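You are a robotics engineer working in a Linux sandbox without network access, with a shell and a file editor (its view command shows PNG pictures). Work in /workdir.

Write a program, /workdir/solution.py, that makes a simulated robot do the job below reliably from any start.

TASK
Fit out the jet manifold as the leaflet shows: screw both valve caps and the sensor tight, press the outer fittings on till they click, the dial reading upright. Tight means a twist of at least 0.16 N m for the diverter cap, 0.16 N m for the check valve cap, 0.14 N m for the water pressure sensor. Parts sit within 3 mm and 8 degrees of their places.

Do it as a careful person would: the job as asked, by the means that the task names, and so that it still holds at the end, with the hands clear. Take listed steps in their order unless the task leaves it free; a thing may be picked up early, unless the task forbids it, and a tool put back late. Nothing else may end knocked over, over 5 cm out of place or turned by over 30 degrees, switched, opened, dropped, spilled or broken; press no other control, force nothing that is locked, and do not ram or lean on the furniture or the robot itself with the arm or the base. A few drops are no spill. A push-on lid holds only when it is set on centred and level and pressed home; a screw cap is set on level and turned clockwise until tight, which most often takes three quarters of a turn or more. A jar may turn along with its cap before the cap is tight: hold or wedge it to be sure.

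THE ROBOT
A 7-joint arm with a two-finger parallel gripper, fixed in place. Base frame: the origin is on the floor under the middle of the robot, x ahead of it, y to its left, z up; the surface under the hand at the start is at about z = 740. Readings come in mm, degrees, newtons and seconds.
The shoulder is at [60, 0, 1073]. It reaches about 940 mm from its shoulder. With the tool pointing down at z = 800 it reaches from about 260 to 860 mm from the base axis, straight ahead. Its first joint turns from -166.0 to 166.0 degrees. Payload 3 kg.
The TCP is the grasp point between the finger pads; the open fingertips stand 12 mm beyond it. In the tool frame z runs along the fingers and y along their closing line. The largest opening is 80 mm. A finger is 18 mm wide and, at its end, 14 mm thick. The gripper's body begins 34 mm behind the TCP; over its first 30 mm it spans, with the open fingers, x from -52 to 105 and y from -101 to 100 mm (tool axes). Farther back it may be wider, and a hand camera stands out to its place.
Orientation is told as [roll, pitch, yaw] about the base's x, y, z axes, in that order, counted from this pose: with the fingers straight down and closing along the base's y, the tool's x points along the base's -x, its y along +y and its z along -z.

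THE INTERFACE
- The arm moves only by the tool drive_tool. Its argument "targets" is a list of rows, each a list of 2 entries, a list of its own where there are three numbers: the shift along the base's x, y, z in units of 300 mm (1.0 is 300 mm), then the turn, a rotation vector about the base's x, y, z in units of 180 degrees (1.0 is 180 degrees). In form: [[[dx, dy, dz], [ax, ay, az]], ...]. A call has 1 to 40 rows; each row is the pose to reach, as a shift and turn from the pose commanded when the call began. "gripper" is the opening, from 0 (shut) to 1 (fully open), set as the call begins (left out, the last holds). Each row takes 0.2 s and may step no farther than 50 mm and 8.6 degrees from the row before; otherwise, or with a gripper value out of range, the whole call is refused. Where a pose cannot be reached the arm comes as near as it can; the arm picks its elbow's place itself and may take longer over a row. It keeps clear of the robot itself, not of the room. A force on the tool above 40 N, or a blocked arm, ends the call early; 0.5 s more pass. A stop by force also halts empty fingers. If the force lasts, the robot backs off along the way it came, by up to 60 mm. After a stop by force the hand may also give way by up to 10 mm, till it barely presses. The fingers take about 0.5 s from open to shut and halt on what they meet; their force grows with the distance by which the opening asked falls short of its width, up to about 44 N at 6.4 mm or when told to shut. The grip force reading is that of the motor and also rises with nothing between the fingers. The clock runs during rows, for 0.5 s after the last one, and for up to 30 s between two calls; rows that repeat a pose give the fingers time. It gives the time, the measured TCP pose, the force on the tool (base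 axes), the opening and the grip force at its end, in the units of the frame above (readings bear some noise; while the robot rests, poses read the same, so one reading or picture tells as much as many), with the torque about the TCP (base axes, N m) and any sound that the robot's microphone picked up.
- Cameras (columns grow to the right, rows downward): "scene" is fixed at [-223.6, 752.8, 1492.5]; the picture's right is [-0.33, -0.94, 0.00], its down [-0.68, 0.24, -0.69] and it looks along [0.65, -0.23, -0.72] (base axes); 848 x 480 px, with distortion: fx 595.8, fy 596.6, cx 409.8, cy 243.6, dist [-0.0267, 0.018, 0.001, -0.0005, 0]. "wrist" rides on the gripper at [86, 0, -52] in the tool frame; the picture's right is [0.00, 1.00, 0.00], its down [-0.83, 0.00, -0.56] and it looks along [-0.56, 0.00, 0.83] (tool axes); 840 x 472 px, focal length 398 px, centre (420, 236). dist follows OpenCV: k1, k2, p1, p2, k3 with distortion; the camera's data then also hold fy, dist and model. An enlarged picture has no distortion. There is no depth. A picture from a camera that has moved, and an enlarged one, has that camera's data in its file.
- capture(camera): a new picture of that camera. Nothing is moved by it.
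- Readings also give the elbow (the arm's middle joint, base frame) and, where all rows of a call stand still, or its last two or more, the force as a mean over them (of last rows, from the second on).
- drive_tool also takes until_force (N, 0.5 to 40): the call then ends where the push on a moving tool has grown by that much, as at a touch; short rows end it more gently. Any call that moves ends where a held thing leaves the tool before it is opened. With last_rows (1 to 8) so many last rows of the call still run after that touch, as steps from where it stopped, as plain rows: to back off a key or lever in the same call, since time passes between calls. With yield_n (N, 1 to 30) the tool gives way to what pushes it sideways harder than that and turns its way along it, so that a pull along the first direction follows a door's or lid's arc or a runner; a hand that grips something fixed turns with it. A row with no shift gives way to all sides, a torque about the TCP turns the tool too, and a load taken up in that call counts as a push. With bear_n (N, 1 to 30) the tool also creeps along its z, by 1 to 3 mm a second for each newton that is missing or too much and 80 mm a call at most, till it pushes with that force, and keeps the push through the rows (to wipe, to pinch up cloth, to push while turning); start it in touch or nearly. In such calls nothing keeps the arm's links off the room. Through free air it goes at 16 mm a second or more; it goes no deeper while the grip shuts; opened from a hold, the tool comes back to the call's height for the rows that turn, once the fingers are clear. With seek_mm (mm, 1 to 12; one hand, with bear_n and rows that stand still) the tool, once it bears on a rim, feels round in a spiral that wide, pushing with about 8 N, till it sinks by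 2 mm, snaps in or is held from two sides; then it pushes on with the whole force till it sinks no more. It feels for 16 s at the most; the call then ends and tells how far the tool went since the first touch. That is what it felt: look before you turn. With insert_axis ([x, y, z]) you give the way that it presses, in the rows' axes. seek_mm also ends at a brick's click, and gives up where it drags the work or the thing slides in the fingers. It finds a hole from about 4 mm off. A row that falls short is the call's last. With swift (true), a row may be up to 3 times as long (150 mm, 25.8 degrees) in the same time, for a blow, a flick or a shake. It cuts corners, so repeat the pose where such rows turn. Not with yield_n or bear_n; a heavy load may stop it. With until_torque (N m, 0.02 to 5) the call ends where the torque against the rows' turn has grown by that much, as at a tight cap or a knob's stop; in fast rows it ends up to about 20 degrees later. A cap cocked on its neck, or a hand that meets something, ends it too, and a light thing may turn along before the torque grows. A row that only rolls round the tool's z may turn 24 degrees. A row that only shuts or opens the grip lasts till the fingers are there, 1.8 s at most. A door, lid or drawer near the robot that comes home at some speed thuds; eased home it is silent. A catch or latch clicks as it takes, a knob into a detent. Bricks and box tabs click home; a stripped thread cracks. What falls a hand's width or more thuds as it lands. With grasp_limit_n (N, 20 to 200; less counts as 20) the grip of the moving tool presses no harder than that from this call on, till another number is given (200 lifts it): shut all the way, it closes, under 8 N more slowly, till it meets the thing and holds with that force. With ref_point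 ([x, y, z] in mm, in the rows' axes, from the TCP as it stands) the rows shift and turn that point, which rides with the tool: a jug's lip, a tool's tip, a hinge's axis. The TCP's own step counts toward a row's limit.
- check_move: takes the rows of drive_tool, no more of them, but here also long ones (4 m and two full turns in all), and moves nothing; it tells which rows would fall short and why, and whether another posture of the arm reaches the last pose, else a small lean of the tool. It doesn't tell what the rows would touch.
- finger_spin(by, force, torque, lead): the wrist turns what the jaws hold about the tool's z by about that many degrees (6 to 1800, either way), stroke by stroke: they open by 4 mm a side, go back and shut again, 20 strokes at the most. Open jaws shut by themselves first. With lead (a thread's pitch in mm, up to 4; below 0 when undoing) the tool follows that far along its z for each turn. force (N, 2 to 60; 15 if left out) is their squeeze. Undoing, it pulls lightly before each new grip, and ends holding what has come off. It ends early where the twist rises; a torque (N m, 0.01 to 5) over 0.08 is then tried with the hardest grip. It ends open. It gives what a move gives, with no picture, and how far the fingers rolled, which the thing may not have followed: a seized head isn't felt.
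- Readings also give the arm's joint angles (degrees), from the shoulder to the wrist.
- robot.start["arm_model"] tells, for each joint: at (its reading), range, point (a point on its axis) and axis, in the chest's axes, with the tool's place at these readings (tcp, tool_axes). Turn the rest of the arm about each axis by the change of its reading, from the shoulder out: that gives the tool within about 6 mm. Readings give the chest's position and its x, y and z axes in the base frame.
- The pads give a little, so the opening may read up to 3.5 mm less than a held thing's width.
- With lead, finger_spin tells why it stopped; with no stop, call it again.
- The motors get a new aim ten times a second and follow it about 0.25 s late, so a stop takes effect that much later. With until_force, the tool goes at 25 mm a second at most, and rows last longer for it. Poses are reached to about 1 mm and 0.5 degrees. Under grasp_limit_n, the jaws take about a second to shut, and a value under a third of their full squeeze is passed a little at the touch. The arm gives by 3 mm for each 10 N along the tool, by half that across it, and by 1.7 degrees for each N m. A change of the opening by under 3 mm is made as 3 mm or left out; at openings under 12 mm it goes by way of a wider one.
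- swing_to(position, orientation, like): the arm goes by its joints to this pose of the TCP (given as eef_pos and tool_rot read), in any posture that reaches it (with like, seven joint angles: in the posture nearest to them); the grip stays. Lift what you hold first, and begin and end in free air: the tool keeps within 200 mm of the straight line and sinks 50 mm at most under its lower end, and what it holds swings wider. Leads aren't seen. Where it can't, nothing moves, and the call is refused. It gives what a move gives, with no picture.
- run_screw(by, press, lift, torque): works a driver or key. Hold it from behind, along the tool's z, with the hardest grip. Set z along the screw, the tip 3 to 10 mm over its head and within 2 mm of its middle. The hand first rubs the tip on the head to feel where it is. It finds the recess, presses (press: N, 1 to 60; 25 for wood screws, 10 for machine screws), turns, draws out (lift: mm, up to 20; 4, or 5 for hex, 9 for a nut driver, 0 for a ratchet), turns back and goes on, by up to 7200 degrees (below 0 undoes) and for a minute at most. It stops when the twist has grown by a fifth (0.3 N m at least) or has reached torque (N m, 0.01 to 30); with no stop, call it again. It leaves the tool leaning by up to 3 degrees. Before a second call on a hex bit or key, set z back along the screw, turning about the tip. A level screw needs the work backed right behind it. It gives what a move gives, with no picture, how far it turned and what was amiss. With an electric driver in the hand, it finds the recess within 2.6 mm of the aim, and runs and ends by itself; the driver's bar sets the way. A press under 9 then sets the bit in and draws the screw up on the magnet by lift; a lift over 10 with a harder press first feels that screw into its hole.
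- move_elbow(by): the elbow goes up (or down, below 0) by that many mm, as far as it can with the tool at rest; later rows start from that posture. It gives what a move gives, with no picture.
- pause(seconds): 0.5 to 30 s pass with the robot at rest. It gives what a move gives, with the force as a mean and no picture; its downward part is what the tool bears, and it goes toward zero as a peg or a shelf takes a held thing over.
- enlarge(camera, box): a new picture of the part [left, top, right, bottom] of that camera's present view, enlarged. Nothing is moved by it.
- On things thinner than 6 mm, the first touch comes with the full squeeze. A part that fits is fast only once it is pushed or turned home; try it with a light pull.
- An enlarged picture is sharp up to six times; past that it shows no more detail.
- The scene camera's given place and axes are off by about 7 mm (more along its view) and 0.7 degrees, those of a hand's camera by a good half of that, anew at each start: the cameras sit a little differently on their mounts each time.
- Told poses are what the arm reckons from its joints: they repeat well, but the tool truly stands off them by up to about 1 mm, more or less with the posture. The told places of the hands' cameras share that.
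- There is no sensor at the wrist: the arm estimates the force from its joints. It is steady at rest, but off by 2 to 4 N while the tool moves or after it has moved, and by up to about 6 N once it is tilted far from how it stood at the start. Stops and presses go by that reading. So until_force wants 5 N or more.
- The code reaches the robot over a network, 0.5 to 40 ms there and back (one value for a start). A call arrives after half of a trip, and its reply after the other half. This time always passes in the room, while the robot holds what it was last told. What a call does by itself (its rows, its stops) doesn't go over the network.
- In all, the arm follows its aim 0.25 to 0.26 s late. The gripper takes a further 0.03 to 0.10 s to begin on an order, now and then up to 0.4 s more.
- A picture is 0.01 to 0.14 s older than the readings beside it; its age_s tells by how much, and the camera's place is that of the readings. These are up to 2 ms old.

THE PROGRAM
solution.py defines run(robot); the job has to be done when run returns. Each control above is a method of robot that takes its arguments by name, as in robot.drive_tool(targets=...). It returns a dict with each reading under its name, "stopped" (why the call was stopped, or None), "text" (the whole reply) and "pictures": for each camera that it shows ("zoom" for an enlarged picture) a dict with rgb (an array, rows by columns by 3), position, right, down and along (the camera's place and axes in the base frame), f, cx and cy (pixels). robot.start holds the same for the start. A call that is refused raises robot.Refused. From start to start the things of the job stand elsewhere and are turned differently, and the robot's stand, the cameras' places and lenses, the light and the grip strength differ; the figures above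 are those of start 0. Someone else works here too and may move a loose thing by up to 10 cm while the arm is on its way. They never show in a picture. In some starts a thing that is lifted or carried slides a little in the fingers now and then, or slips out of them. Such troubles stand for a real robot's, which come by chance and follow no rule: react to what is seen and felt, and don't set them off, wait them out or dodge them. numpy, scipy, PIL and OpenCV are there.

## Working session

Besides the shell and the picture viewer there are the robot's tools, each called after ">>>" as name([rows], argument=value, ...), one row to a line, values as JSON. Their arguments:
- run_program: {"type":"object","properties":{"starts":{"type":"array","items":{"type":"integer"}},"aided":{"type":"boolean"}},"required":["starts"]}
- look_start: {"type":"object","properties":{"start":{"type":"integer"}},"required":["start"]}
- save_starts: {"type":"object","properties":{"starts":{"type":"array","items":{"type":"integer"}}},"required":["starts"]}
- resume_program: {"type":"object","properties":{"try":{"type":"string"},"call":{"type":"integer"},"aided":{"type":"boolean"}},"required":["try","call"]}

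Start 0 reads:
time: 0.0
eef_pos: [475.5, 250.2, 1041.0]
tool_rot: [-0.1, 0.1, -0.1]
wrist_force: [0.0, 0.0, 0.0]
ft_torque: [0.0, 0.0, 0.0]
grip_width: 79.9
grip_force: 0.1
joint angles: [31.0, -8.6, 0.0, 133.2, 0.0, 55.5, 31.2]
elbow: [88.9, 17.9, 1398.1]
chest position: [0.1, -0.1, 1072.8]
chest axes: [[1.0, 0.0002, 0.0], [-0.0002, 1.0, 0.0], [0.0, 0.0, 1.0]]
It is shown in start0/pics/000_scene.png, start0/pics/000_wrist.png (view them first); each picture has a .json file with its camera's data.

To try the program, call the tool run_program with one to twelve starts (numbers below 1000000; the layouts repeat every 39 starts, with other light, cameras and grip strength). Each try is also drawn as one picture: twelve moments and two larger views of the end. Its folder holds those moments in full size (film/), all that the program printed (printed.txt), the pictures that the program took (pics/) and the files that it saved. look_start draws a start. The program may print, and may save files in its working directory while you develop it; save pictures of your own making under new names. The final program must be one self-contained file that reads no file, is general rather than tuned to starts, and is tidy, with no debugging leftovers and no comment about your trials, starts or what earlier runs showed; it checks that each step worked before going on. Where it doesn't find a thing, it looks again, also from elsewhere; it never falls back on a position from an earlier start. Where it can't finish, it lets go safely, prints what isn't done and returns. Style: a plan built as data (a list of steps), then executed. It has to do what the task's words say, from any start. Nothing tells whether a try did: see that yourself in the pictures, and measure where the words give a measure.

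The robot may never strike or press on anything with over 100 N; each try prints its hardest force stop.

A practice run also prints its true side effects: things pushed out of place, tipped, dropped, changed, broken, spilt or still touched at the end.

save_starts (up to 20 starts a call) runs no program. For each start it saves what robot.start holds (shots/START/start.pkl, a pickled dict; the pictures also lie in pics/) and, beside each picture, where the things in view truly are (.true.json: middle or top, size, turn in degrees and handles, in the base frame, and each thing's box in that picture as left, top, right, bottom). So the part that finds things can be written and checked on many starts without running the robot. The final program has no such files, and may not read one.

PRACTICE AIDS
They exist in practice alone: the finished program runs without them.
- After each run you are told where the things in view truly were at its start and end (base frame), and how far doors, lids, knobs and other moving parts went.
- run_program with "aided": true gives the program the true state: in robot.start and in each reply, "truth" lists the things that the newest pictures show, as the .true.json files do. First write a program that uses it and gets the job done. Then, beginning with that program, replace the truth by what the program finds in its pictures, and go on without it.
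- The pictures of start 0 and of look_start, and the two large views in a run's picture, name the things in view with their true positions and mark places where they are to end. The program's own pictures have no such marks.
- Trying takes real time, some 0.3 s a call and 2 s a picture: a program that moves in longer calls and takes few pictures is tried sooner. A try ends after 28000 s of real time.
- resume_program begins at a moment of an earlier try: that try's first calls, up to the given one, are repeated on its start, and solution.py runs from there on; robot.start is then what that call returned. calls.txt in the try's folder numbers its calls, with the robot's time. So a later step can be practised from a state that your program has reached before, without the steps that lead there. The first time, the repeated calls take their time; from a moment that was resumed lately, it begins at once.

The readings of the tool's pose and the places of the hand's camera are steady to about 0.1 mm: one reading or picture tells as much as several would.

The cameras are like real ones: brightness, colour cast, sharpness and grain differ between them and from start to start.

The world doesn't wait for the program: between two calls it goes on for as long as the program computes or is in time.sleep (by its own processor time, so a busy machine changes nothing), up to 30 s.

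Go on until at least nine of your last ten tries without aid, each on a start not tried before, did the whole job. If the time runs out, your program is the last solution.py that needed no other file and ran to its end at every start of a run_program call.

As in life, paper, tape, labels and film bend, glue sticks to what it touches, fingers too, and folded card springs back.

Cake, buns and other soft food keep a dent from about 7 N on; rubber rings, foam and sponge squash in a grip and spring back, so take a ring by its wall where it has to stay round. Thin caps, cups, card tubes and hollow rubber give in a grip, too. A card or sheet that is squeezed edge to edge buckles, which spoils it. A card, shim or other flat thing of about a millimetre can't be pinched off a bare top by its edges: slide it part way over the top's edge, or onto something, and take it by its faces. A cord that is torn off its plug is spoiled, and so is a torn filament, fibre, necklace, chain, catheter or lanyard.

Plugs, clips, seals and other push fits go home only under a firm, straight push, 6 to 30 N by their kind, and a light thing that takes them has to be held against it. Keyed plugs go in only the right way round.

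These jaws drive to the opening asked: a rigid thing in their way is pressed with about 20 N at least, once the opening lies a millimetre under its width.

```bash
cd /workdir; ls -laR . | head -50; cat start0/pics/*.json
```

```text
.:
total 16
drwxr-xr-x  4 agent agent 4096 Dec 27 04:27 .
drwxr-xr-x 22 root  root  4096 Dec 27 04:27 ..
drwxr-xr-x  2 agent agent 4096 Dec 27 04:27 pics
drwxr-xr-x  3 agent agent 4096 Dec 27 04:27 start0

./pics:
total 8
drwxr-xr-x 2 agent agent 4096 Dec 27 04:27 .
drwxr-xr-x 4 agent agent 4096 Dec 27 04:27 ..

./start0:
total 12
drwxr-xr-x 3 agent agent 4096 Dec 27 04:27 .
drwxr-xr-x 4 agent agent 4096 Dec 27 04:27 ..
drwxr-xr-x 2 agent agent 4096 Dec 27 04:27 pics

./start0/pics:
total 1132
drwxr-xr-x 2 agent agent   4096 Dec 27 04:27 .
drwxr-xr-x 3 agent agent   4096 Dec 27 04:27 ..
-rw-r--r-- 1 agent agent    272 Jan  1  1970 000_scene.json
-rw-r--r-- 1 agent agent 572643 Jan  1  1970 000_scene.png
-rw-r--r-- 1 agent agent    193 Jan  1  1970 000_wrist.json
-rw-r--r-- 1 agent agent 567181 Jan  1  1970 000_wrist.png
{"position": [-223.6, 752.8, 1492.5], "right": [-0.3321, -0.9432, 0.0], "down": [-0.68, 0.2394, -0.693], "along": [0.6537, -0.2302, -0.7209], "f": 595.8, "cx": 409.8, "cy": 243.6, "fy": 596.6, "dist": [-0.0267, 0.018, 0.001, -0.0005, 0], "model": "radial", "age_s": 0.106}{"position": [388.8, 250.3, 1093.0], "right": [0.0028, 1.0, -0.0023], "down": [0.8272, -0.0011, 0.562], "along": [0.562, -0.0035, -0.8272], "f": 397.7, "cx": 420.0, "cy": 236.0, "age_s": 0.113}
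```

View /workdir/start0/pics/000_scene.png

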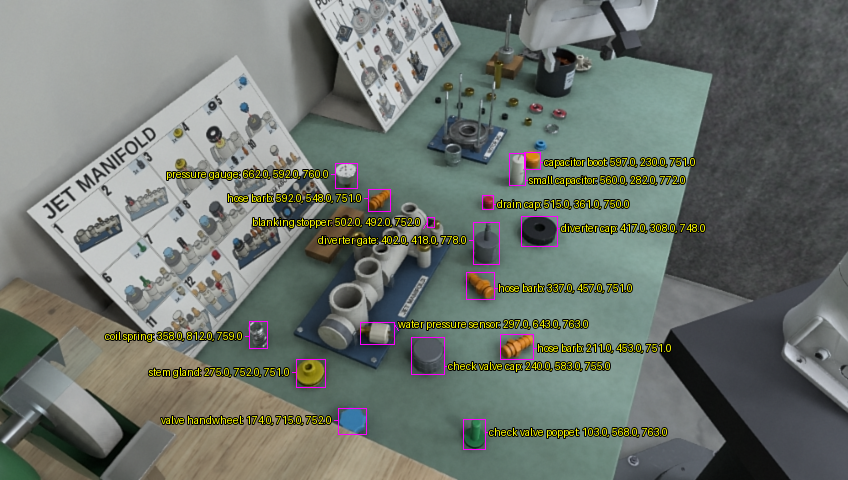

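View /workdir/start0/pics/000_wrist.png

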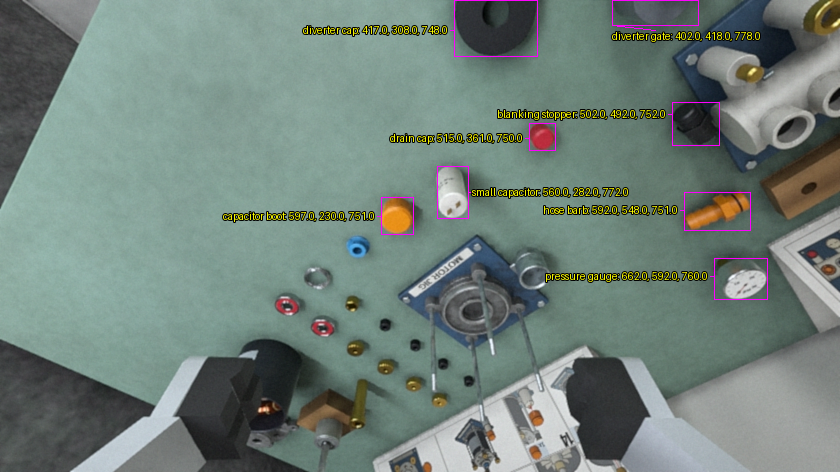

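>>> save_starts(starts=[0,1,2,3,4,5,6,7,8,9,10,11,12,13,14,15,16,17,18,19])

```text
shots/0: start.pkl, pics/000_scene.true.json, pics/000_wrist.true.json
shots/1: start.pkl, pics/000_scene.true.json, pics/000_wrist.true.json
shots/2: start.pkl, pics/000_scene.true.json, pics/000_wrist.true.json
shots/3: start.pkl, pics/000_scene.true.json, pics/000_wrist.true.json
shots/4: start.pkl, pics/000_scene.true.json, pics/000_wrist.true.json
shots/5: start.pkl, pics/000_scene.true.json, pics/000_wrist.true.json
shots/6: start.pkl, pics/000_scene.true.json, pics/000_wrist.true.json
shots/7: start.pkl, pics/000_scene.true.json, pics/000_wrist.true.json
shots/8: start.pkl, pics/000_scene.true.json, pics/000_wrist.true.json
shots/9: start.pkl, pics/000_scene.true.json, pics/000_wrist.true.json
shots/10: start.pkl, pics/000_scene.true.json, pics/000_wrist.true.json
shots/11: start.pkl, pics/000_scene.true.json, pics/000_wrist.true.json
shots/12: start.pkl, pics/000_scene.true.json, pics/000_wrist.true.json
shots/13: start.pkl, pics/000_scene.true.json, pics/000_wrist.true.json
shots/14: start.pkl, pics/000_scene.true.json, pics/000_wrist.true.json
shots/15: start.pkl, pics/000_scene.true.json, pics/000_wrist.true.json
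shots/16: start.pkl, pics/000_scene.true.json, pics/000_wrist.true.json
shots/17: start.pkl, pics/000_scene.true.json, pics/000_wrist.true.json
shots/18: start.pkl, pics/000_scene.true.json, pics/000_wrist.true.json
shots/19: start.pkl, pics/000_scene.true.json, pics/000_wrist.true.json
```

```bash
cd /workdir; nproc; free -g; python3 -c "import cv2,scipy,numpy,sys;print(sys.version,cv2.__version__,scipy.__version__,numpy.__version__)"; pip list 2>/dev/null; which gcc g++ cc
```

```text
2
               total        used        free      shared  buff/cache   available
Mem:               3           0           3           0           0           3
Swap:              0           0           0
3.13.15 (main, Aug  5 2026, 12:25:43) [GCC 15.3.0] 4.12.0 1.16.1 2.3.5which: no gcc in (/usr/local/sbin:/usr/local/bin:/usr/sbin:/usr/bin:/sbin:/bin)
which: no g++ in (/usr/local/sbin:/usr/local/bin:/usr/sbin:/usr/bin:/sbin:/bin)
which: no cc in (/usr/local/sbin:/usr/local/bin:/usr/sbin:/usr/bin:/sbin:/bin)
```

```bash
cd /workdir; ls shots/0 shots/0/pics; python3 -c "
import json,pickle
d=json.load(open('shots/0/pics/000_scene.true.json'))
print(type(d))
for t in (d if isinstance(d,list) else d.items()): print(t)
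s=pickle.load(open('shots/0/start.pkl','rb'))
for k,v in s.items():
    if k!='pictures': print(k,v)
print({k:{a:(b if a!='rgb' else b.shape) for a,b in v.items()} for k,v in s['pictures'].items()})
"
```

```text
shots/0:
pics
start.pkl

shots/0/pics:
000_scene.json
000_scene.png
000_scene.true.json
000_wrist.json
000_wrist.png
000_wrist.true.json
<class 'dict'>
('time_s', 0.0)
('things', [{'name': 'diverter gate', 'centre': [402.0, 418.0, 778.0], 'size': [41.0, 41.0, 77.0], 'yaw': -41.0, 'tilt': 0, 'foot_top_z': [740.0, 817.0], 'box': [473, 222, 499, 264]}, {'name': 'stem gland', 'centre': [275.0, 752.0, 751.0], 'size': [40.0, 40.0, 22.0], 'yaw': -131.0, 'tilt': 0, 'foot_top_z': [740.0, 762.0], 'box': [296, 359, 325, 387]}, {'name': 'check valve poppet', 'centre': [103.0, 568.0, 763.0], 'size': [29.0, 29.0, 46.0], 'yaw': 103.0, 'tilt': 0, 'foot_top_z': [740.0, 786.0], 'box': [463, 419, 485, 449]}, {'name': 'coil spring', 'centre': [358.0, 812.0, 759.0], 'size': [21.0, 21.0, 38.0], 'yaw': 131.0, 'tilt': 0, 'foot_top_z': [740.0, 778.0], 'box': [249, 321, 267, 348]}, {'name': 'diverter cap', 'centre': [417.0, 308.0, 748.0], 'size': [60.0, 60.0, 16.0], 'yaw': -163.0, 'tilt': 0, 'foot_top_z': [740.0, 756.0], 'box': [521, 216, 557, 246]}, {'name': 'valve handwheel', 'centre': [174.0, 715.0, 752.0], 'size': [38.0, 38.0, 24.0], 'yaw': -72.0, 'tilt': 0, 'foot_top_z': [740.0, 764.0], 'box': [338, 408, 366, 434]}, {'name': 'check valve cap', 'centre': [240.0, 583.0, 755.0], 'size': [48.0, 48.0, 30.0], 'yaw': -135.0, 'tilt': 0, 'foot_top_z': [740.0, 770.0], 'box': [411, 337, 444, 374]}, {'name': 'hose barb', 'centre': [337.0, 457.0, 751.0], 'size': [27.0, 23.0, 52.0], 'yaw': 104.0, 'tilt': 96, 'foot_top_z': [737.0, 766.0], 'box': [466, 272, 494, 299]}, {'name': 'hose barb', 'centre':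 [211.0, 453.0, 751.0], 'size': [27.0, 23.0, 52.0], 'yaw': 14.0, 'tilt': 96, 'foot_top_z': [737.0, 766.0], 'box': [500, 334, 533, 359]}, {'name': 'hose barb', 'centre': [592.0, 548.0, 751.0], 'size': [27.0, 23.0, 52.0], 'yaw': 38.0, 'tilt': 96, 'foot_top_z': [737.0, 766.0], 'box': [368, 189, 390, 211]}, {'name': 'blanking stopper', 'centre': [502.0, 492.0, 752.0], 'size': [27.0, 23.0, 36.0], 'yaw': 143.0, 'tilt': 90, 'foot_top_z': [740.0, 763.0], 'box': [427, 217, 434, 227]}, {'name': 'pressure gauge', 'centre': [662.0, 592.0, 760.0], 'size': [42.0, 42.0, 40.0], 'yaw': 123.0, 'tilt': 0, 'foot_top_z': [740.0, 780.0], 'box': [335, 163, 357, 188]}, {'name': 'water pressure sensor', 'centre': [297.0, 643.0, 763.0], 'size': [30.0, 30.0, 50.0], 'yaw': 59.0, 'tilt': 90, 'foot_top_z': [748.0, 778.0], 'box': [360, 322, 394, 344]}, {'name': 'drain cap', 'centre': [515.0, 361.0, 750.0], 'size': [19.0, 19.0, 19.0], 'yaw': -69.0, 'tilt': 0, 'foot_top_z': [740.0, 759.0], 'box': [482, 195, 493, 209]}, {'name': 'small capacitor', 'centre': [560.0, 282.0, 772.0], 'size': [25.0, 25.0, 63.0], 'yaw': -45.0, 'tilt': 0, 'foot_top_z': [740.0, 803.0], 'box': [509, 153, 525, 185]}, {'name': 'capacitor boot', 'centre': [597.0, 230.0, 751.0], 'size': [31.0, 31.0, 22.0], 'yaw': -45.0, 'tilt': 0, 'foot_top_z': [740.0, 762.0], 'box': [524, 152, 540, 169]}])
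stopped None
text time: 0.0
eef_pos: [475.5, 250.2, 1041.0]
tool_rot: [-0.1, 0.1, -0.1]
wrist_force: [0.0, 0.0, 0.0]
ft_torque: [0.0, 0.0, 0.0]
grip_width: 79.9
grip_force: 0.1
joint angles: [31.0, -8.6, 0.0, 133.2, 0.0, 55.5, 31.2]
elbow: [88.9, 17.9, 1398.1]
chest position: [0.1, -0.1, 1072.8]
chest axes: [[1.0, 0.0002, 0.0], [-0.0002, 1.0, 0.0], [0.0, 0.0, 1.0]]
time 0.0
eef_pos [475.5, 250.2, 1041.0]
tool_rot [-0.1, 0.1, -0.1]
wrist_force [0.0, 0.0, 0.0]
ft_torque [0.0, 0.0, 0.0]
grip_width 79.9
grip_force 0.1
joint angles [31.0, -8.6, 0.0, 133.2, 0.0, 55.5, 31.2]
elbow [88.9, 17.9, 1398.1]
chest position [0.1, -0.1, 1072.8]
chest axes [[1.0, 0.0002, 0.0], [-0.0002, 1.0, 0.0], [0.0, 0.0, 1.0]]
arm_model {'at': [31.01, -8.63, 0.03, 133.16, -0.02, 55.55, 31.16], 'range': [[-164.0, 164.0], [-99.0, 99.0], [-164.0, 164.0], [6.0, 174.0], [-164.0, 164.0], [-33.0, 179.0], [-209.0, 119.0]], 'point': [[60.0, 0.0, 0.0], [60.0, 0.0, 0.0], [19.4, -24.4, 312.4], [89.3, 17.6, 324.8], [400.4, 204.9, 175.1], [400.4, 204.9, 175.1], [475.7, 250.2, 68.0]], 'axis': [[0.0, 0.0, 1.0], [-0.5152, 0.8571, 0.0], [-0.1286, -0.0773, 0.9887], [-0.5157, 0.8568, -0.0001], [0.7059, 0.4248, -0.5668], [-0.5159, 0.8567, -0.0004], [-0.001, -0.001, -1.0]], 'slides': [False, False, False, False, False, False, False], 'tcp': [475.6, 250.1, -32.0], 'tool_axes': [[-1.0, 0.0018, 0.001], [0.0018, 1.0, -0.0011], [-0.001, -0.001, -1.0]]}
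{'scene': {'position': array([-223.6,  752.8, 1492.5]), 'right': array([-0.3321, -0.9432,  0.    ]), 'down': array([-0.68  ,  0.2394, -0.693 ]), 'along': array([ 0.6537, -0.2302, -0.7209]), 'f': 595.8, 'cx': 409.8, 'cy': 243.6, 'fy': 596.6, 'dist': array([-0.0267,  0.018 ,  0.001 , -0.0005,  0.    ]), 'model': 'radial', 'age_s': 0.106, 'rgb': (480, 848, 3)}, 'wrist': {'position': array([ 388.8,  250.3, 1093. ]), 'right': array([ 0.0028,  1.    , -0.0023]), 'down': array([ 0.8272, -0.0011,  0.562 ]), 'along': array([ 0.562 , -0.0035, -0.8272]), 'f': 397.7, 'cx': 420.0, 'cy': 236.0, 'age_s': 0.113, 'rgb': (472, 840, 3)}}
```

>>> save_starts(starts=[20,21,22,23,24,25,26,27,28,29,30,31,32,33,34,35,36,37,38,39])

```text
shots/20: start.pkl, pics/000_scene.true.json, pics/000_wrist.true.json
shots/21: start.pkl, pics/000_scene.true.json, pics/000_wrist.true.json
shots/22: start.pkl, pics/000_scene.true.json, pics/000_wrist.true.json
shots/23: start.pkl, pics/000_scene.true.json, pics/000_wrist.true.json
shots/24: start.pkl, pics/000_scene.true.json, pics/000_wrist.true.json
shots/25: start.pkl, pics/000_scene.true.json, pics/000_wrist.true.json
shots/26: start.pkl, pics/000_scene.true.json, pics/000_wrist.true.json
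shots/27: start.pkl, pics/000_scene.true.json, pics/000_wrist.true.json
shots/28: start.pkl, pics/000_scene.true.json, pics/000_wrist.true.json
shots/29: start.pkl, pics/000_scene.true.json, pics/000_wrist.true.json
shots/30: start.pkl, pics/000_scene.true.json, pics/000_wrist.true.json
shots/31: start.pkl, pics/000_scene.true.json, pics/000_wrist.true.json
shots/32: start.pkl, pics/000_scene.true.json, pics/000_wrist.true.json
shots/33: start.pkl, pics/000_scene.true.json, pics/000_wrist.true.json
shots/34: start.pkl, pics/000_scene.true.json, pics/000_wrist.true.json
shots/35: start.pkl, pics/000_scene.true.json, pics/000_wrist.true.json
shots/36: start.pkl, pics/000_scene.true.json, pics/000_wrist.true.json
shots/37: start.pkl, pics/000_scene.true.json, pics/000_wrist.true.json
shots/38: start.pkl, pics/000_scene.true.json, pics/000_wrist.true.json
shots/39: start.pkl, pics/000_scene.true.json, pics/000_wrist.true.json
```

```bash
cd /workdir; mkdir -p tmp; python3 -c "
import cv2,numpy as np
for g in range(4):
    ims=[cv2.imread(f'shots/{i}/pics/000_scene.png') for i in range(g*6,g*6+6)]
    for i,im in enumerate(ims): cv2.putText(im,str(g*6+i),(10,30),0,1,(0,0,255),2)
    cv2.imwrite(f'tmp/m{g}.png',np.vstack([np.hstack(ims[i:i+2]) for i in (0,2,4)]))
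"
cat > solution.py <<'E'
def run(robot):
    import pickle
    robot.enlarge(camera="scene", box=[20,50,340,370])
    robot.enlarge(camera="scene", box=[30,140,190,280])
    robot.enlarge(camera="scene", box=[140,50,300,190])
    robot.enlarge(camera="scene", box=[90,220,250,360])
    robot.enlarge(camera="scene", box=[190,130,350,270])
    robot.enlarge(camera="scene", box=[280,190,480,380])
E
```

```text
(no output)
```

>>> run_program(starts=[0], aided=true)

```text
start 0: the program ran to its end; ended at 0 s after 6 calls; force stops 0; side effects: none; picture: runs/003_start0/film.png
truly, at the start (base frame, mm): diverter gate middle [402.0, 418.0, 778.0], turned -41.0 degrees; stem gland middle [275.0, 752.0, 751.0], turned -131.0 degrees; check valve poppet middle [103.0, 568.0, 763.0], turned 103.0 degrees; coil spring middle [358.0, 812.0, 759.0], turned 131.0 degrees; diverter cap middle [417.0, 308.0, 748.0], turned -163.0 degrees; valve handwheel middle [174.0, 715.0, 752.0], turned -72.0 degrees; check valve cap middle [240.0, 583.0, 755.0], turned -135.0 degrees; hose barb middle [337.0, 457.0, 751.0], turned 104.0 degrees; hose barb middle [211.0, 453.0, 751.0], turned 14.0 degrees; hose barb middle [592.0, 548.0, 751.0], turned 38.0 degrees; blanking stopper middle [502.0, 492.0, 752.0], turned 143.0 degrees; pressure gauge middle [662.0, 592.0, 760.0], turned 123.0 degrees; water pressure sensor middle [297.0, 643.0, 763.0], turned 59.0 degrees; drain cap middle [515.0, 361.0, 750.0], turned -69.0 degrees; small capacitor middle [560.0, 282.0, 772.0], turned -45.0 degrees; capacitor boot middle [597.0, 230.0, 751.0], turned -45.0 degrees
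truly, at the end (base frame, mm): diverter gate middle [402.0, 418.0, 778.0], turned -41.0 degrees; stem gland middle [275.0, 752.0, 751.0], turned -131.0 degrees; check valve poppet middle [103.0, 568.0, 763.0], turned 103.0 degrees; coil spring middle [358.0, 812.0, 759.0], turned 131.0 degrees; diverter cap middle [417.0, 308.0, 748.0], turned -163.0 degrees; valve handwheel middle [174.0, 715.0, 752.0], turned -72.0 degrees; check valve cap middle [240.0, 583.0, 755.0], turned -135.0 degrees; hose barb middle [337.0, 457.0, 751.0], turned 104.0 degrees; hose barb middle [211.0, 453.0, 751.0], turned 14.0 degrees; hose barb middle [592.0, 548.0, 751.0], turned 38.0 degrees; blanking stopper middle [502.0, 492.0, 752.0], turned 143.0 degrees; pressure gauge middle [662.0, 592.0, 760.0], turned 123.0 degrees; water pressure sensor middle [297.0, 643.0, 763.0], turned 59.0 degrees; drain cap middle [515.0, 361.0, 750.0], turned -69.0 degrees; small capacitor middle [560.0, 282.0, 772.0], turned -45.0 degrees; capacitor boot middle [597.0, 230.0, 751.0], turned -45.0 degrees
```

View /workdir/tmp/m0.png

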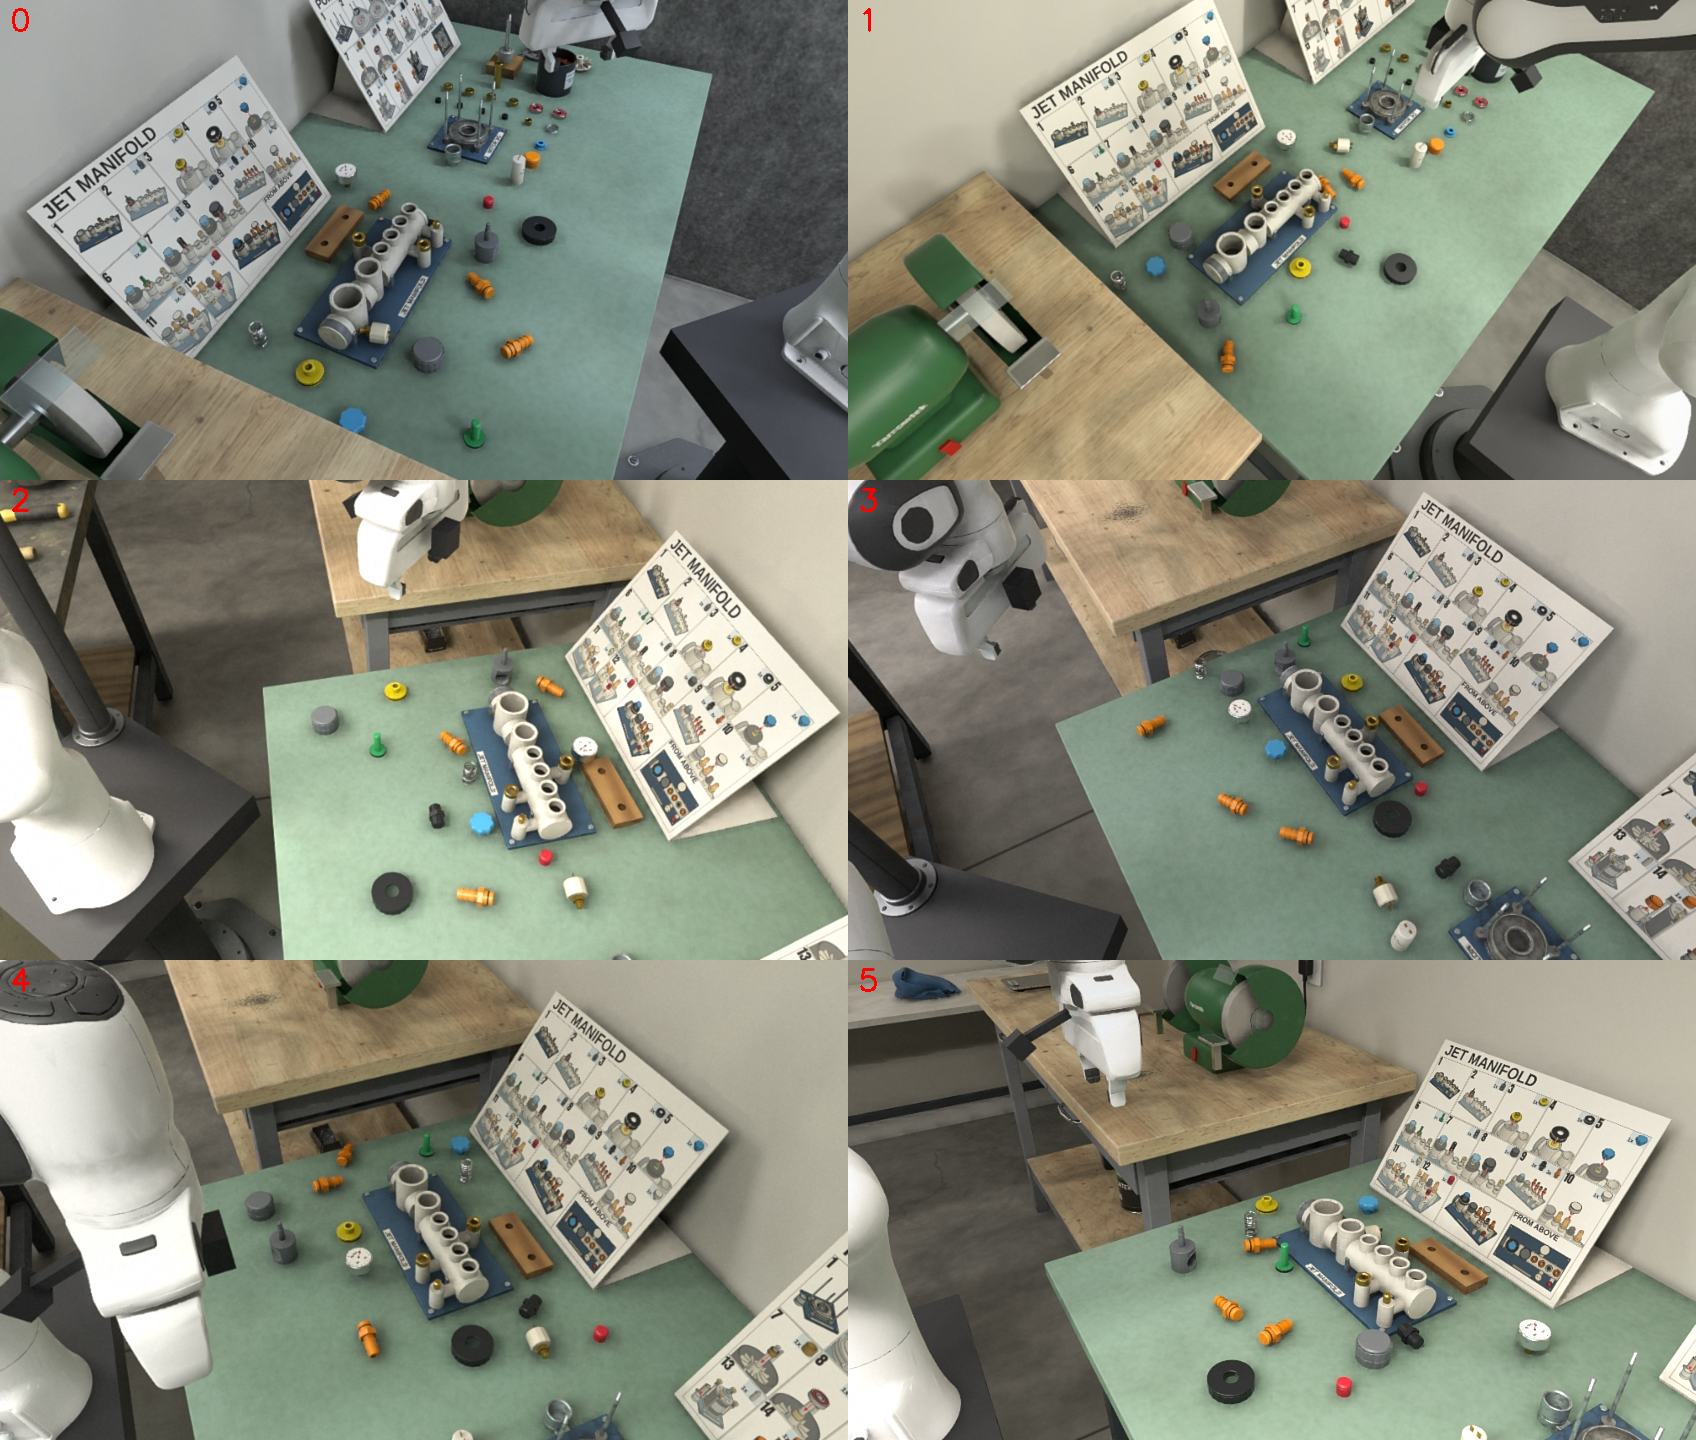

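```bash
cd /workdir; ls -R runs/003_start0; cat runs/003_start0/calls.txt; cat runs/003_start0/pics/001*.json | head -c 1500; python3 -c "
import json
for i in range(0,40):
    for c in ('scene',):
        d=json.load(open(f'shots/{i}/pics/000_{c}.true.json'))
        print(i,c,len(d['things']),[k for k in d if k not in('things','time_s')],[(t['name'],t['tilt']) for t in d['things'] if t['tilt']>3])
"
```

```text
runs/003_start0:
calls.txt
film
film.png
pics
printed.txt
solution.py

runs/003_start0/film:
00_0s.png
01_0s.png
02_0s.png
03_0s.png
04_0s.png
05_0s.png
06_0s.png
07_0s.png
08_0s.png
09_0s.png
10_0s.png
11_0s.png

runs/003_start0/pics:
000_scene.json
000_scene.png
000_wrist.json
000_wrist.png
001_zoom.json
001_zoom.png
002_zoom.json
002_zoom.png
003_zoom.json
003_zoom.png
004_zoom.json
004_zoom.png
005_zoom.json
005_zoom.png
006_zoom.json
006_zoom.png
1 0.0 s enlarge
2 0.1 s enlarge
3 0.1 s enlarge
4 0.1 s enlarge
5 0.1 s enlarge
6 0.1 s enlarge
{"position": [-223.6, 752.8, 1492.5], "right": [-0.3321, -0.9432, 0.0], "down": [-0.68, 0.2394, -0.693], "along": [0.6537, -0.2302, -0.7209], "f": 890.6, "cx": 667.1, "cy": 292.0, "age_s": 0.103}0 scene 16 [] [('hose barb', 96), ('hose barb', 96), ('hose barb', 96), ('blanking stopper', 90), ('water pressure sensor', 90)]
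1 scene 16 [] [('hose barb', 96), ('hose barb', 96), ('hose barb', 96), ('blanking stopper', 90), ('water pressure sensor', 90)]
2 scene 14 [] [('hose barb', 96), ('hose barb', 96), ('hose barb', 96), ('blanking stopper', 90), ('water pressure sensor', 90)]
3 scene 14 [] [('hose barb', 96), ('hose barb', 96), ('hose barb', 96), ('blanking stopper', 90), ('water pressure sensor', 90)]
4 scene 16 [] [('hose barb', 96), ('hose barb', 96), ('hose barb', 96), ('blanking stopper', 90), ('water pressure sensor', 90)]
5 scene 14 [] [('hose barb', 96), ('hose barb', 96), ('hose barb', 96), ('blanking stopper', 90), ('water pressure sensor', 90)]
6 scene 14 [] [('hose barb', 96), ('hose barb', 96), ('hose barb', 96), ('blanking stopper', 90), ('water pressure sensor', 90)]
7 scene 14 [] [('hose barb', 96), ('hose barb', 96), ('hose barb', 96), ('blanking stopper', 90), ('water pressure sensor', 90)]
8 scene 15 [] [('hose barb', 96), ('hose barb', 96), ('hose barb', 96), ('blanking stopper', 90), ('water pressure sensor', 90)]
9 scene 14 [] [('hose barb', 96), ('hose barb', 96), ('hose barb', 96), ('blanking stopper', 85), ('water pressure sensor', 90)]
10 scene 16 [] [('hose barb', 96), ('hose barb', 96), ('hose barb', 96), ('blanking stopper', 90), ('water pressure sensor', 90)]
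11 scene 14 [] [('hose barb', 96), ('hose barb', 96), ('hose barb', 96), ('blanking stopper', 90), ('water pressure sensor', 90)]
12 scene 16 [] [('hose barb', 96), ('hose barb', 96), ('hose barb', 96), ('blanking stopper', 90), ('water pressure sensor', 90)]
13 scene 14 [] [('hose barb', 96), ('hose barb', 96), ('hose barb', 96), ('blanking stopper', 90), ('water pressure sensor', 90)]
14 scene 14 [] [('hose barb', 96), ('hose barb', 96), ('hose barb', 96), ('blanking stopper', 90), ('water pressure sensor', 90)]
15 scene 14 [] [('hose barb', 96), ('hose barb', 96), ('hose barb', 96), ('blanking stopper', 90), ('water pressure sensor', 90)]
16 scene 15 [] [('hose barb', 96), ('hose barb', 96), ('hose barb', 96), ('blanking stopper', 90), ('water pressure sensor', 90)]
17 scene 16 [] [('hose barb', 96), ('hose barb', 96), ('hose barb', 96), ('blanking stopper', 90), ('water pressure sensor', 90)]
18 scene 14 [] [('hose barb', 96), ('hose barb', 96), ('hose barb', 96), ('blanking stopper', 90), ('water pressure sensor', 90)]
19 scene 16 [] [('hose barb', 96), ('hose barb', 96), ('hose barb', 96), ('blanking stopper', 90), ('water pressure sensor', 90)]
20 scene 16 [] [('hose barb', 96), ('hose barb', 96), ('hose barb', 96), ('blanking stopper', 90), ('water pressure sensor', 89)]
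21 scene 16 [] [('hose barb', 96), ('hose barb', 96), ('hose barb', 96), ('blanking stopper', 90), ('water pressure sensor', 90)]Traceback (most recent call last):
  File "<string>", line 6, in <module>
    print(i,c,len(d['things']),[k for k in d if k not in('things','time_s')],[(t['name'],t['tilt']) for t in d['things'] if t['tilt']>3])
                                                                                                                            ~^^^^^^^^
KeyError: 'tilt'
```

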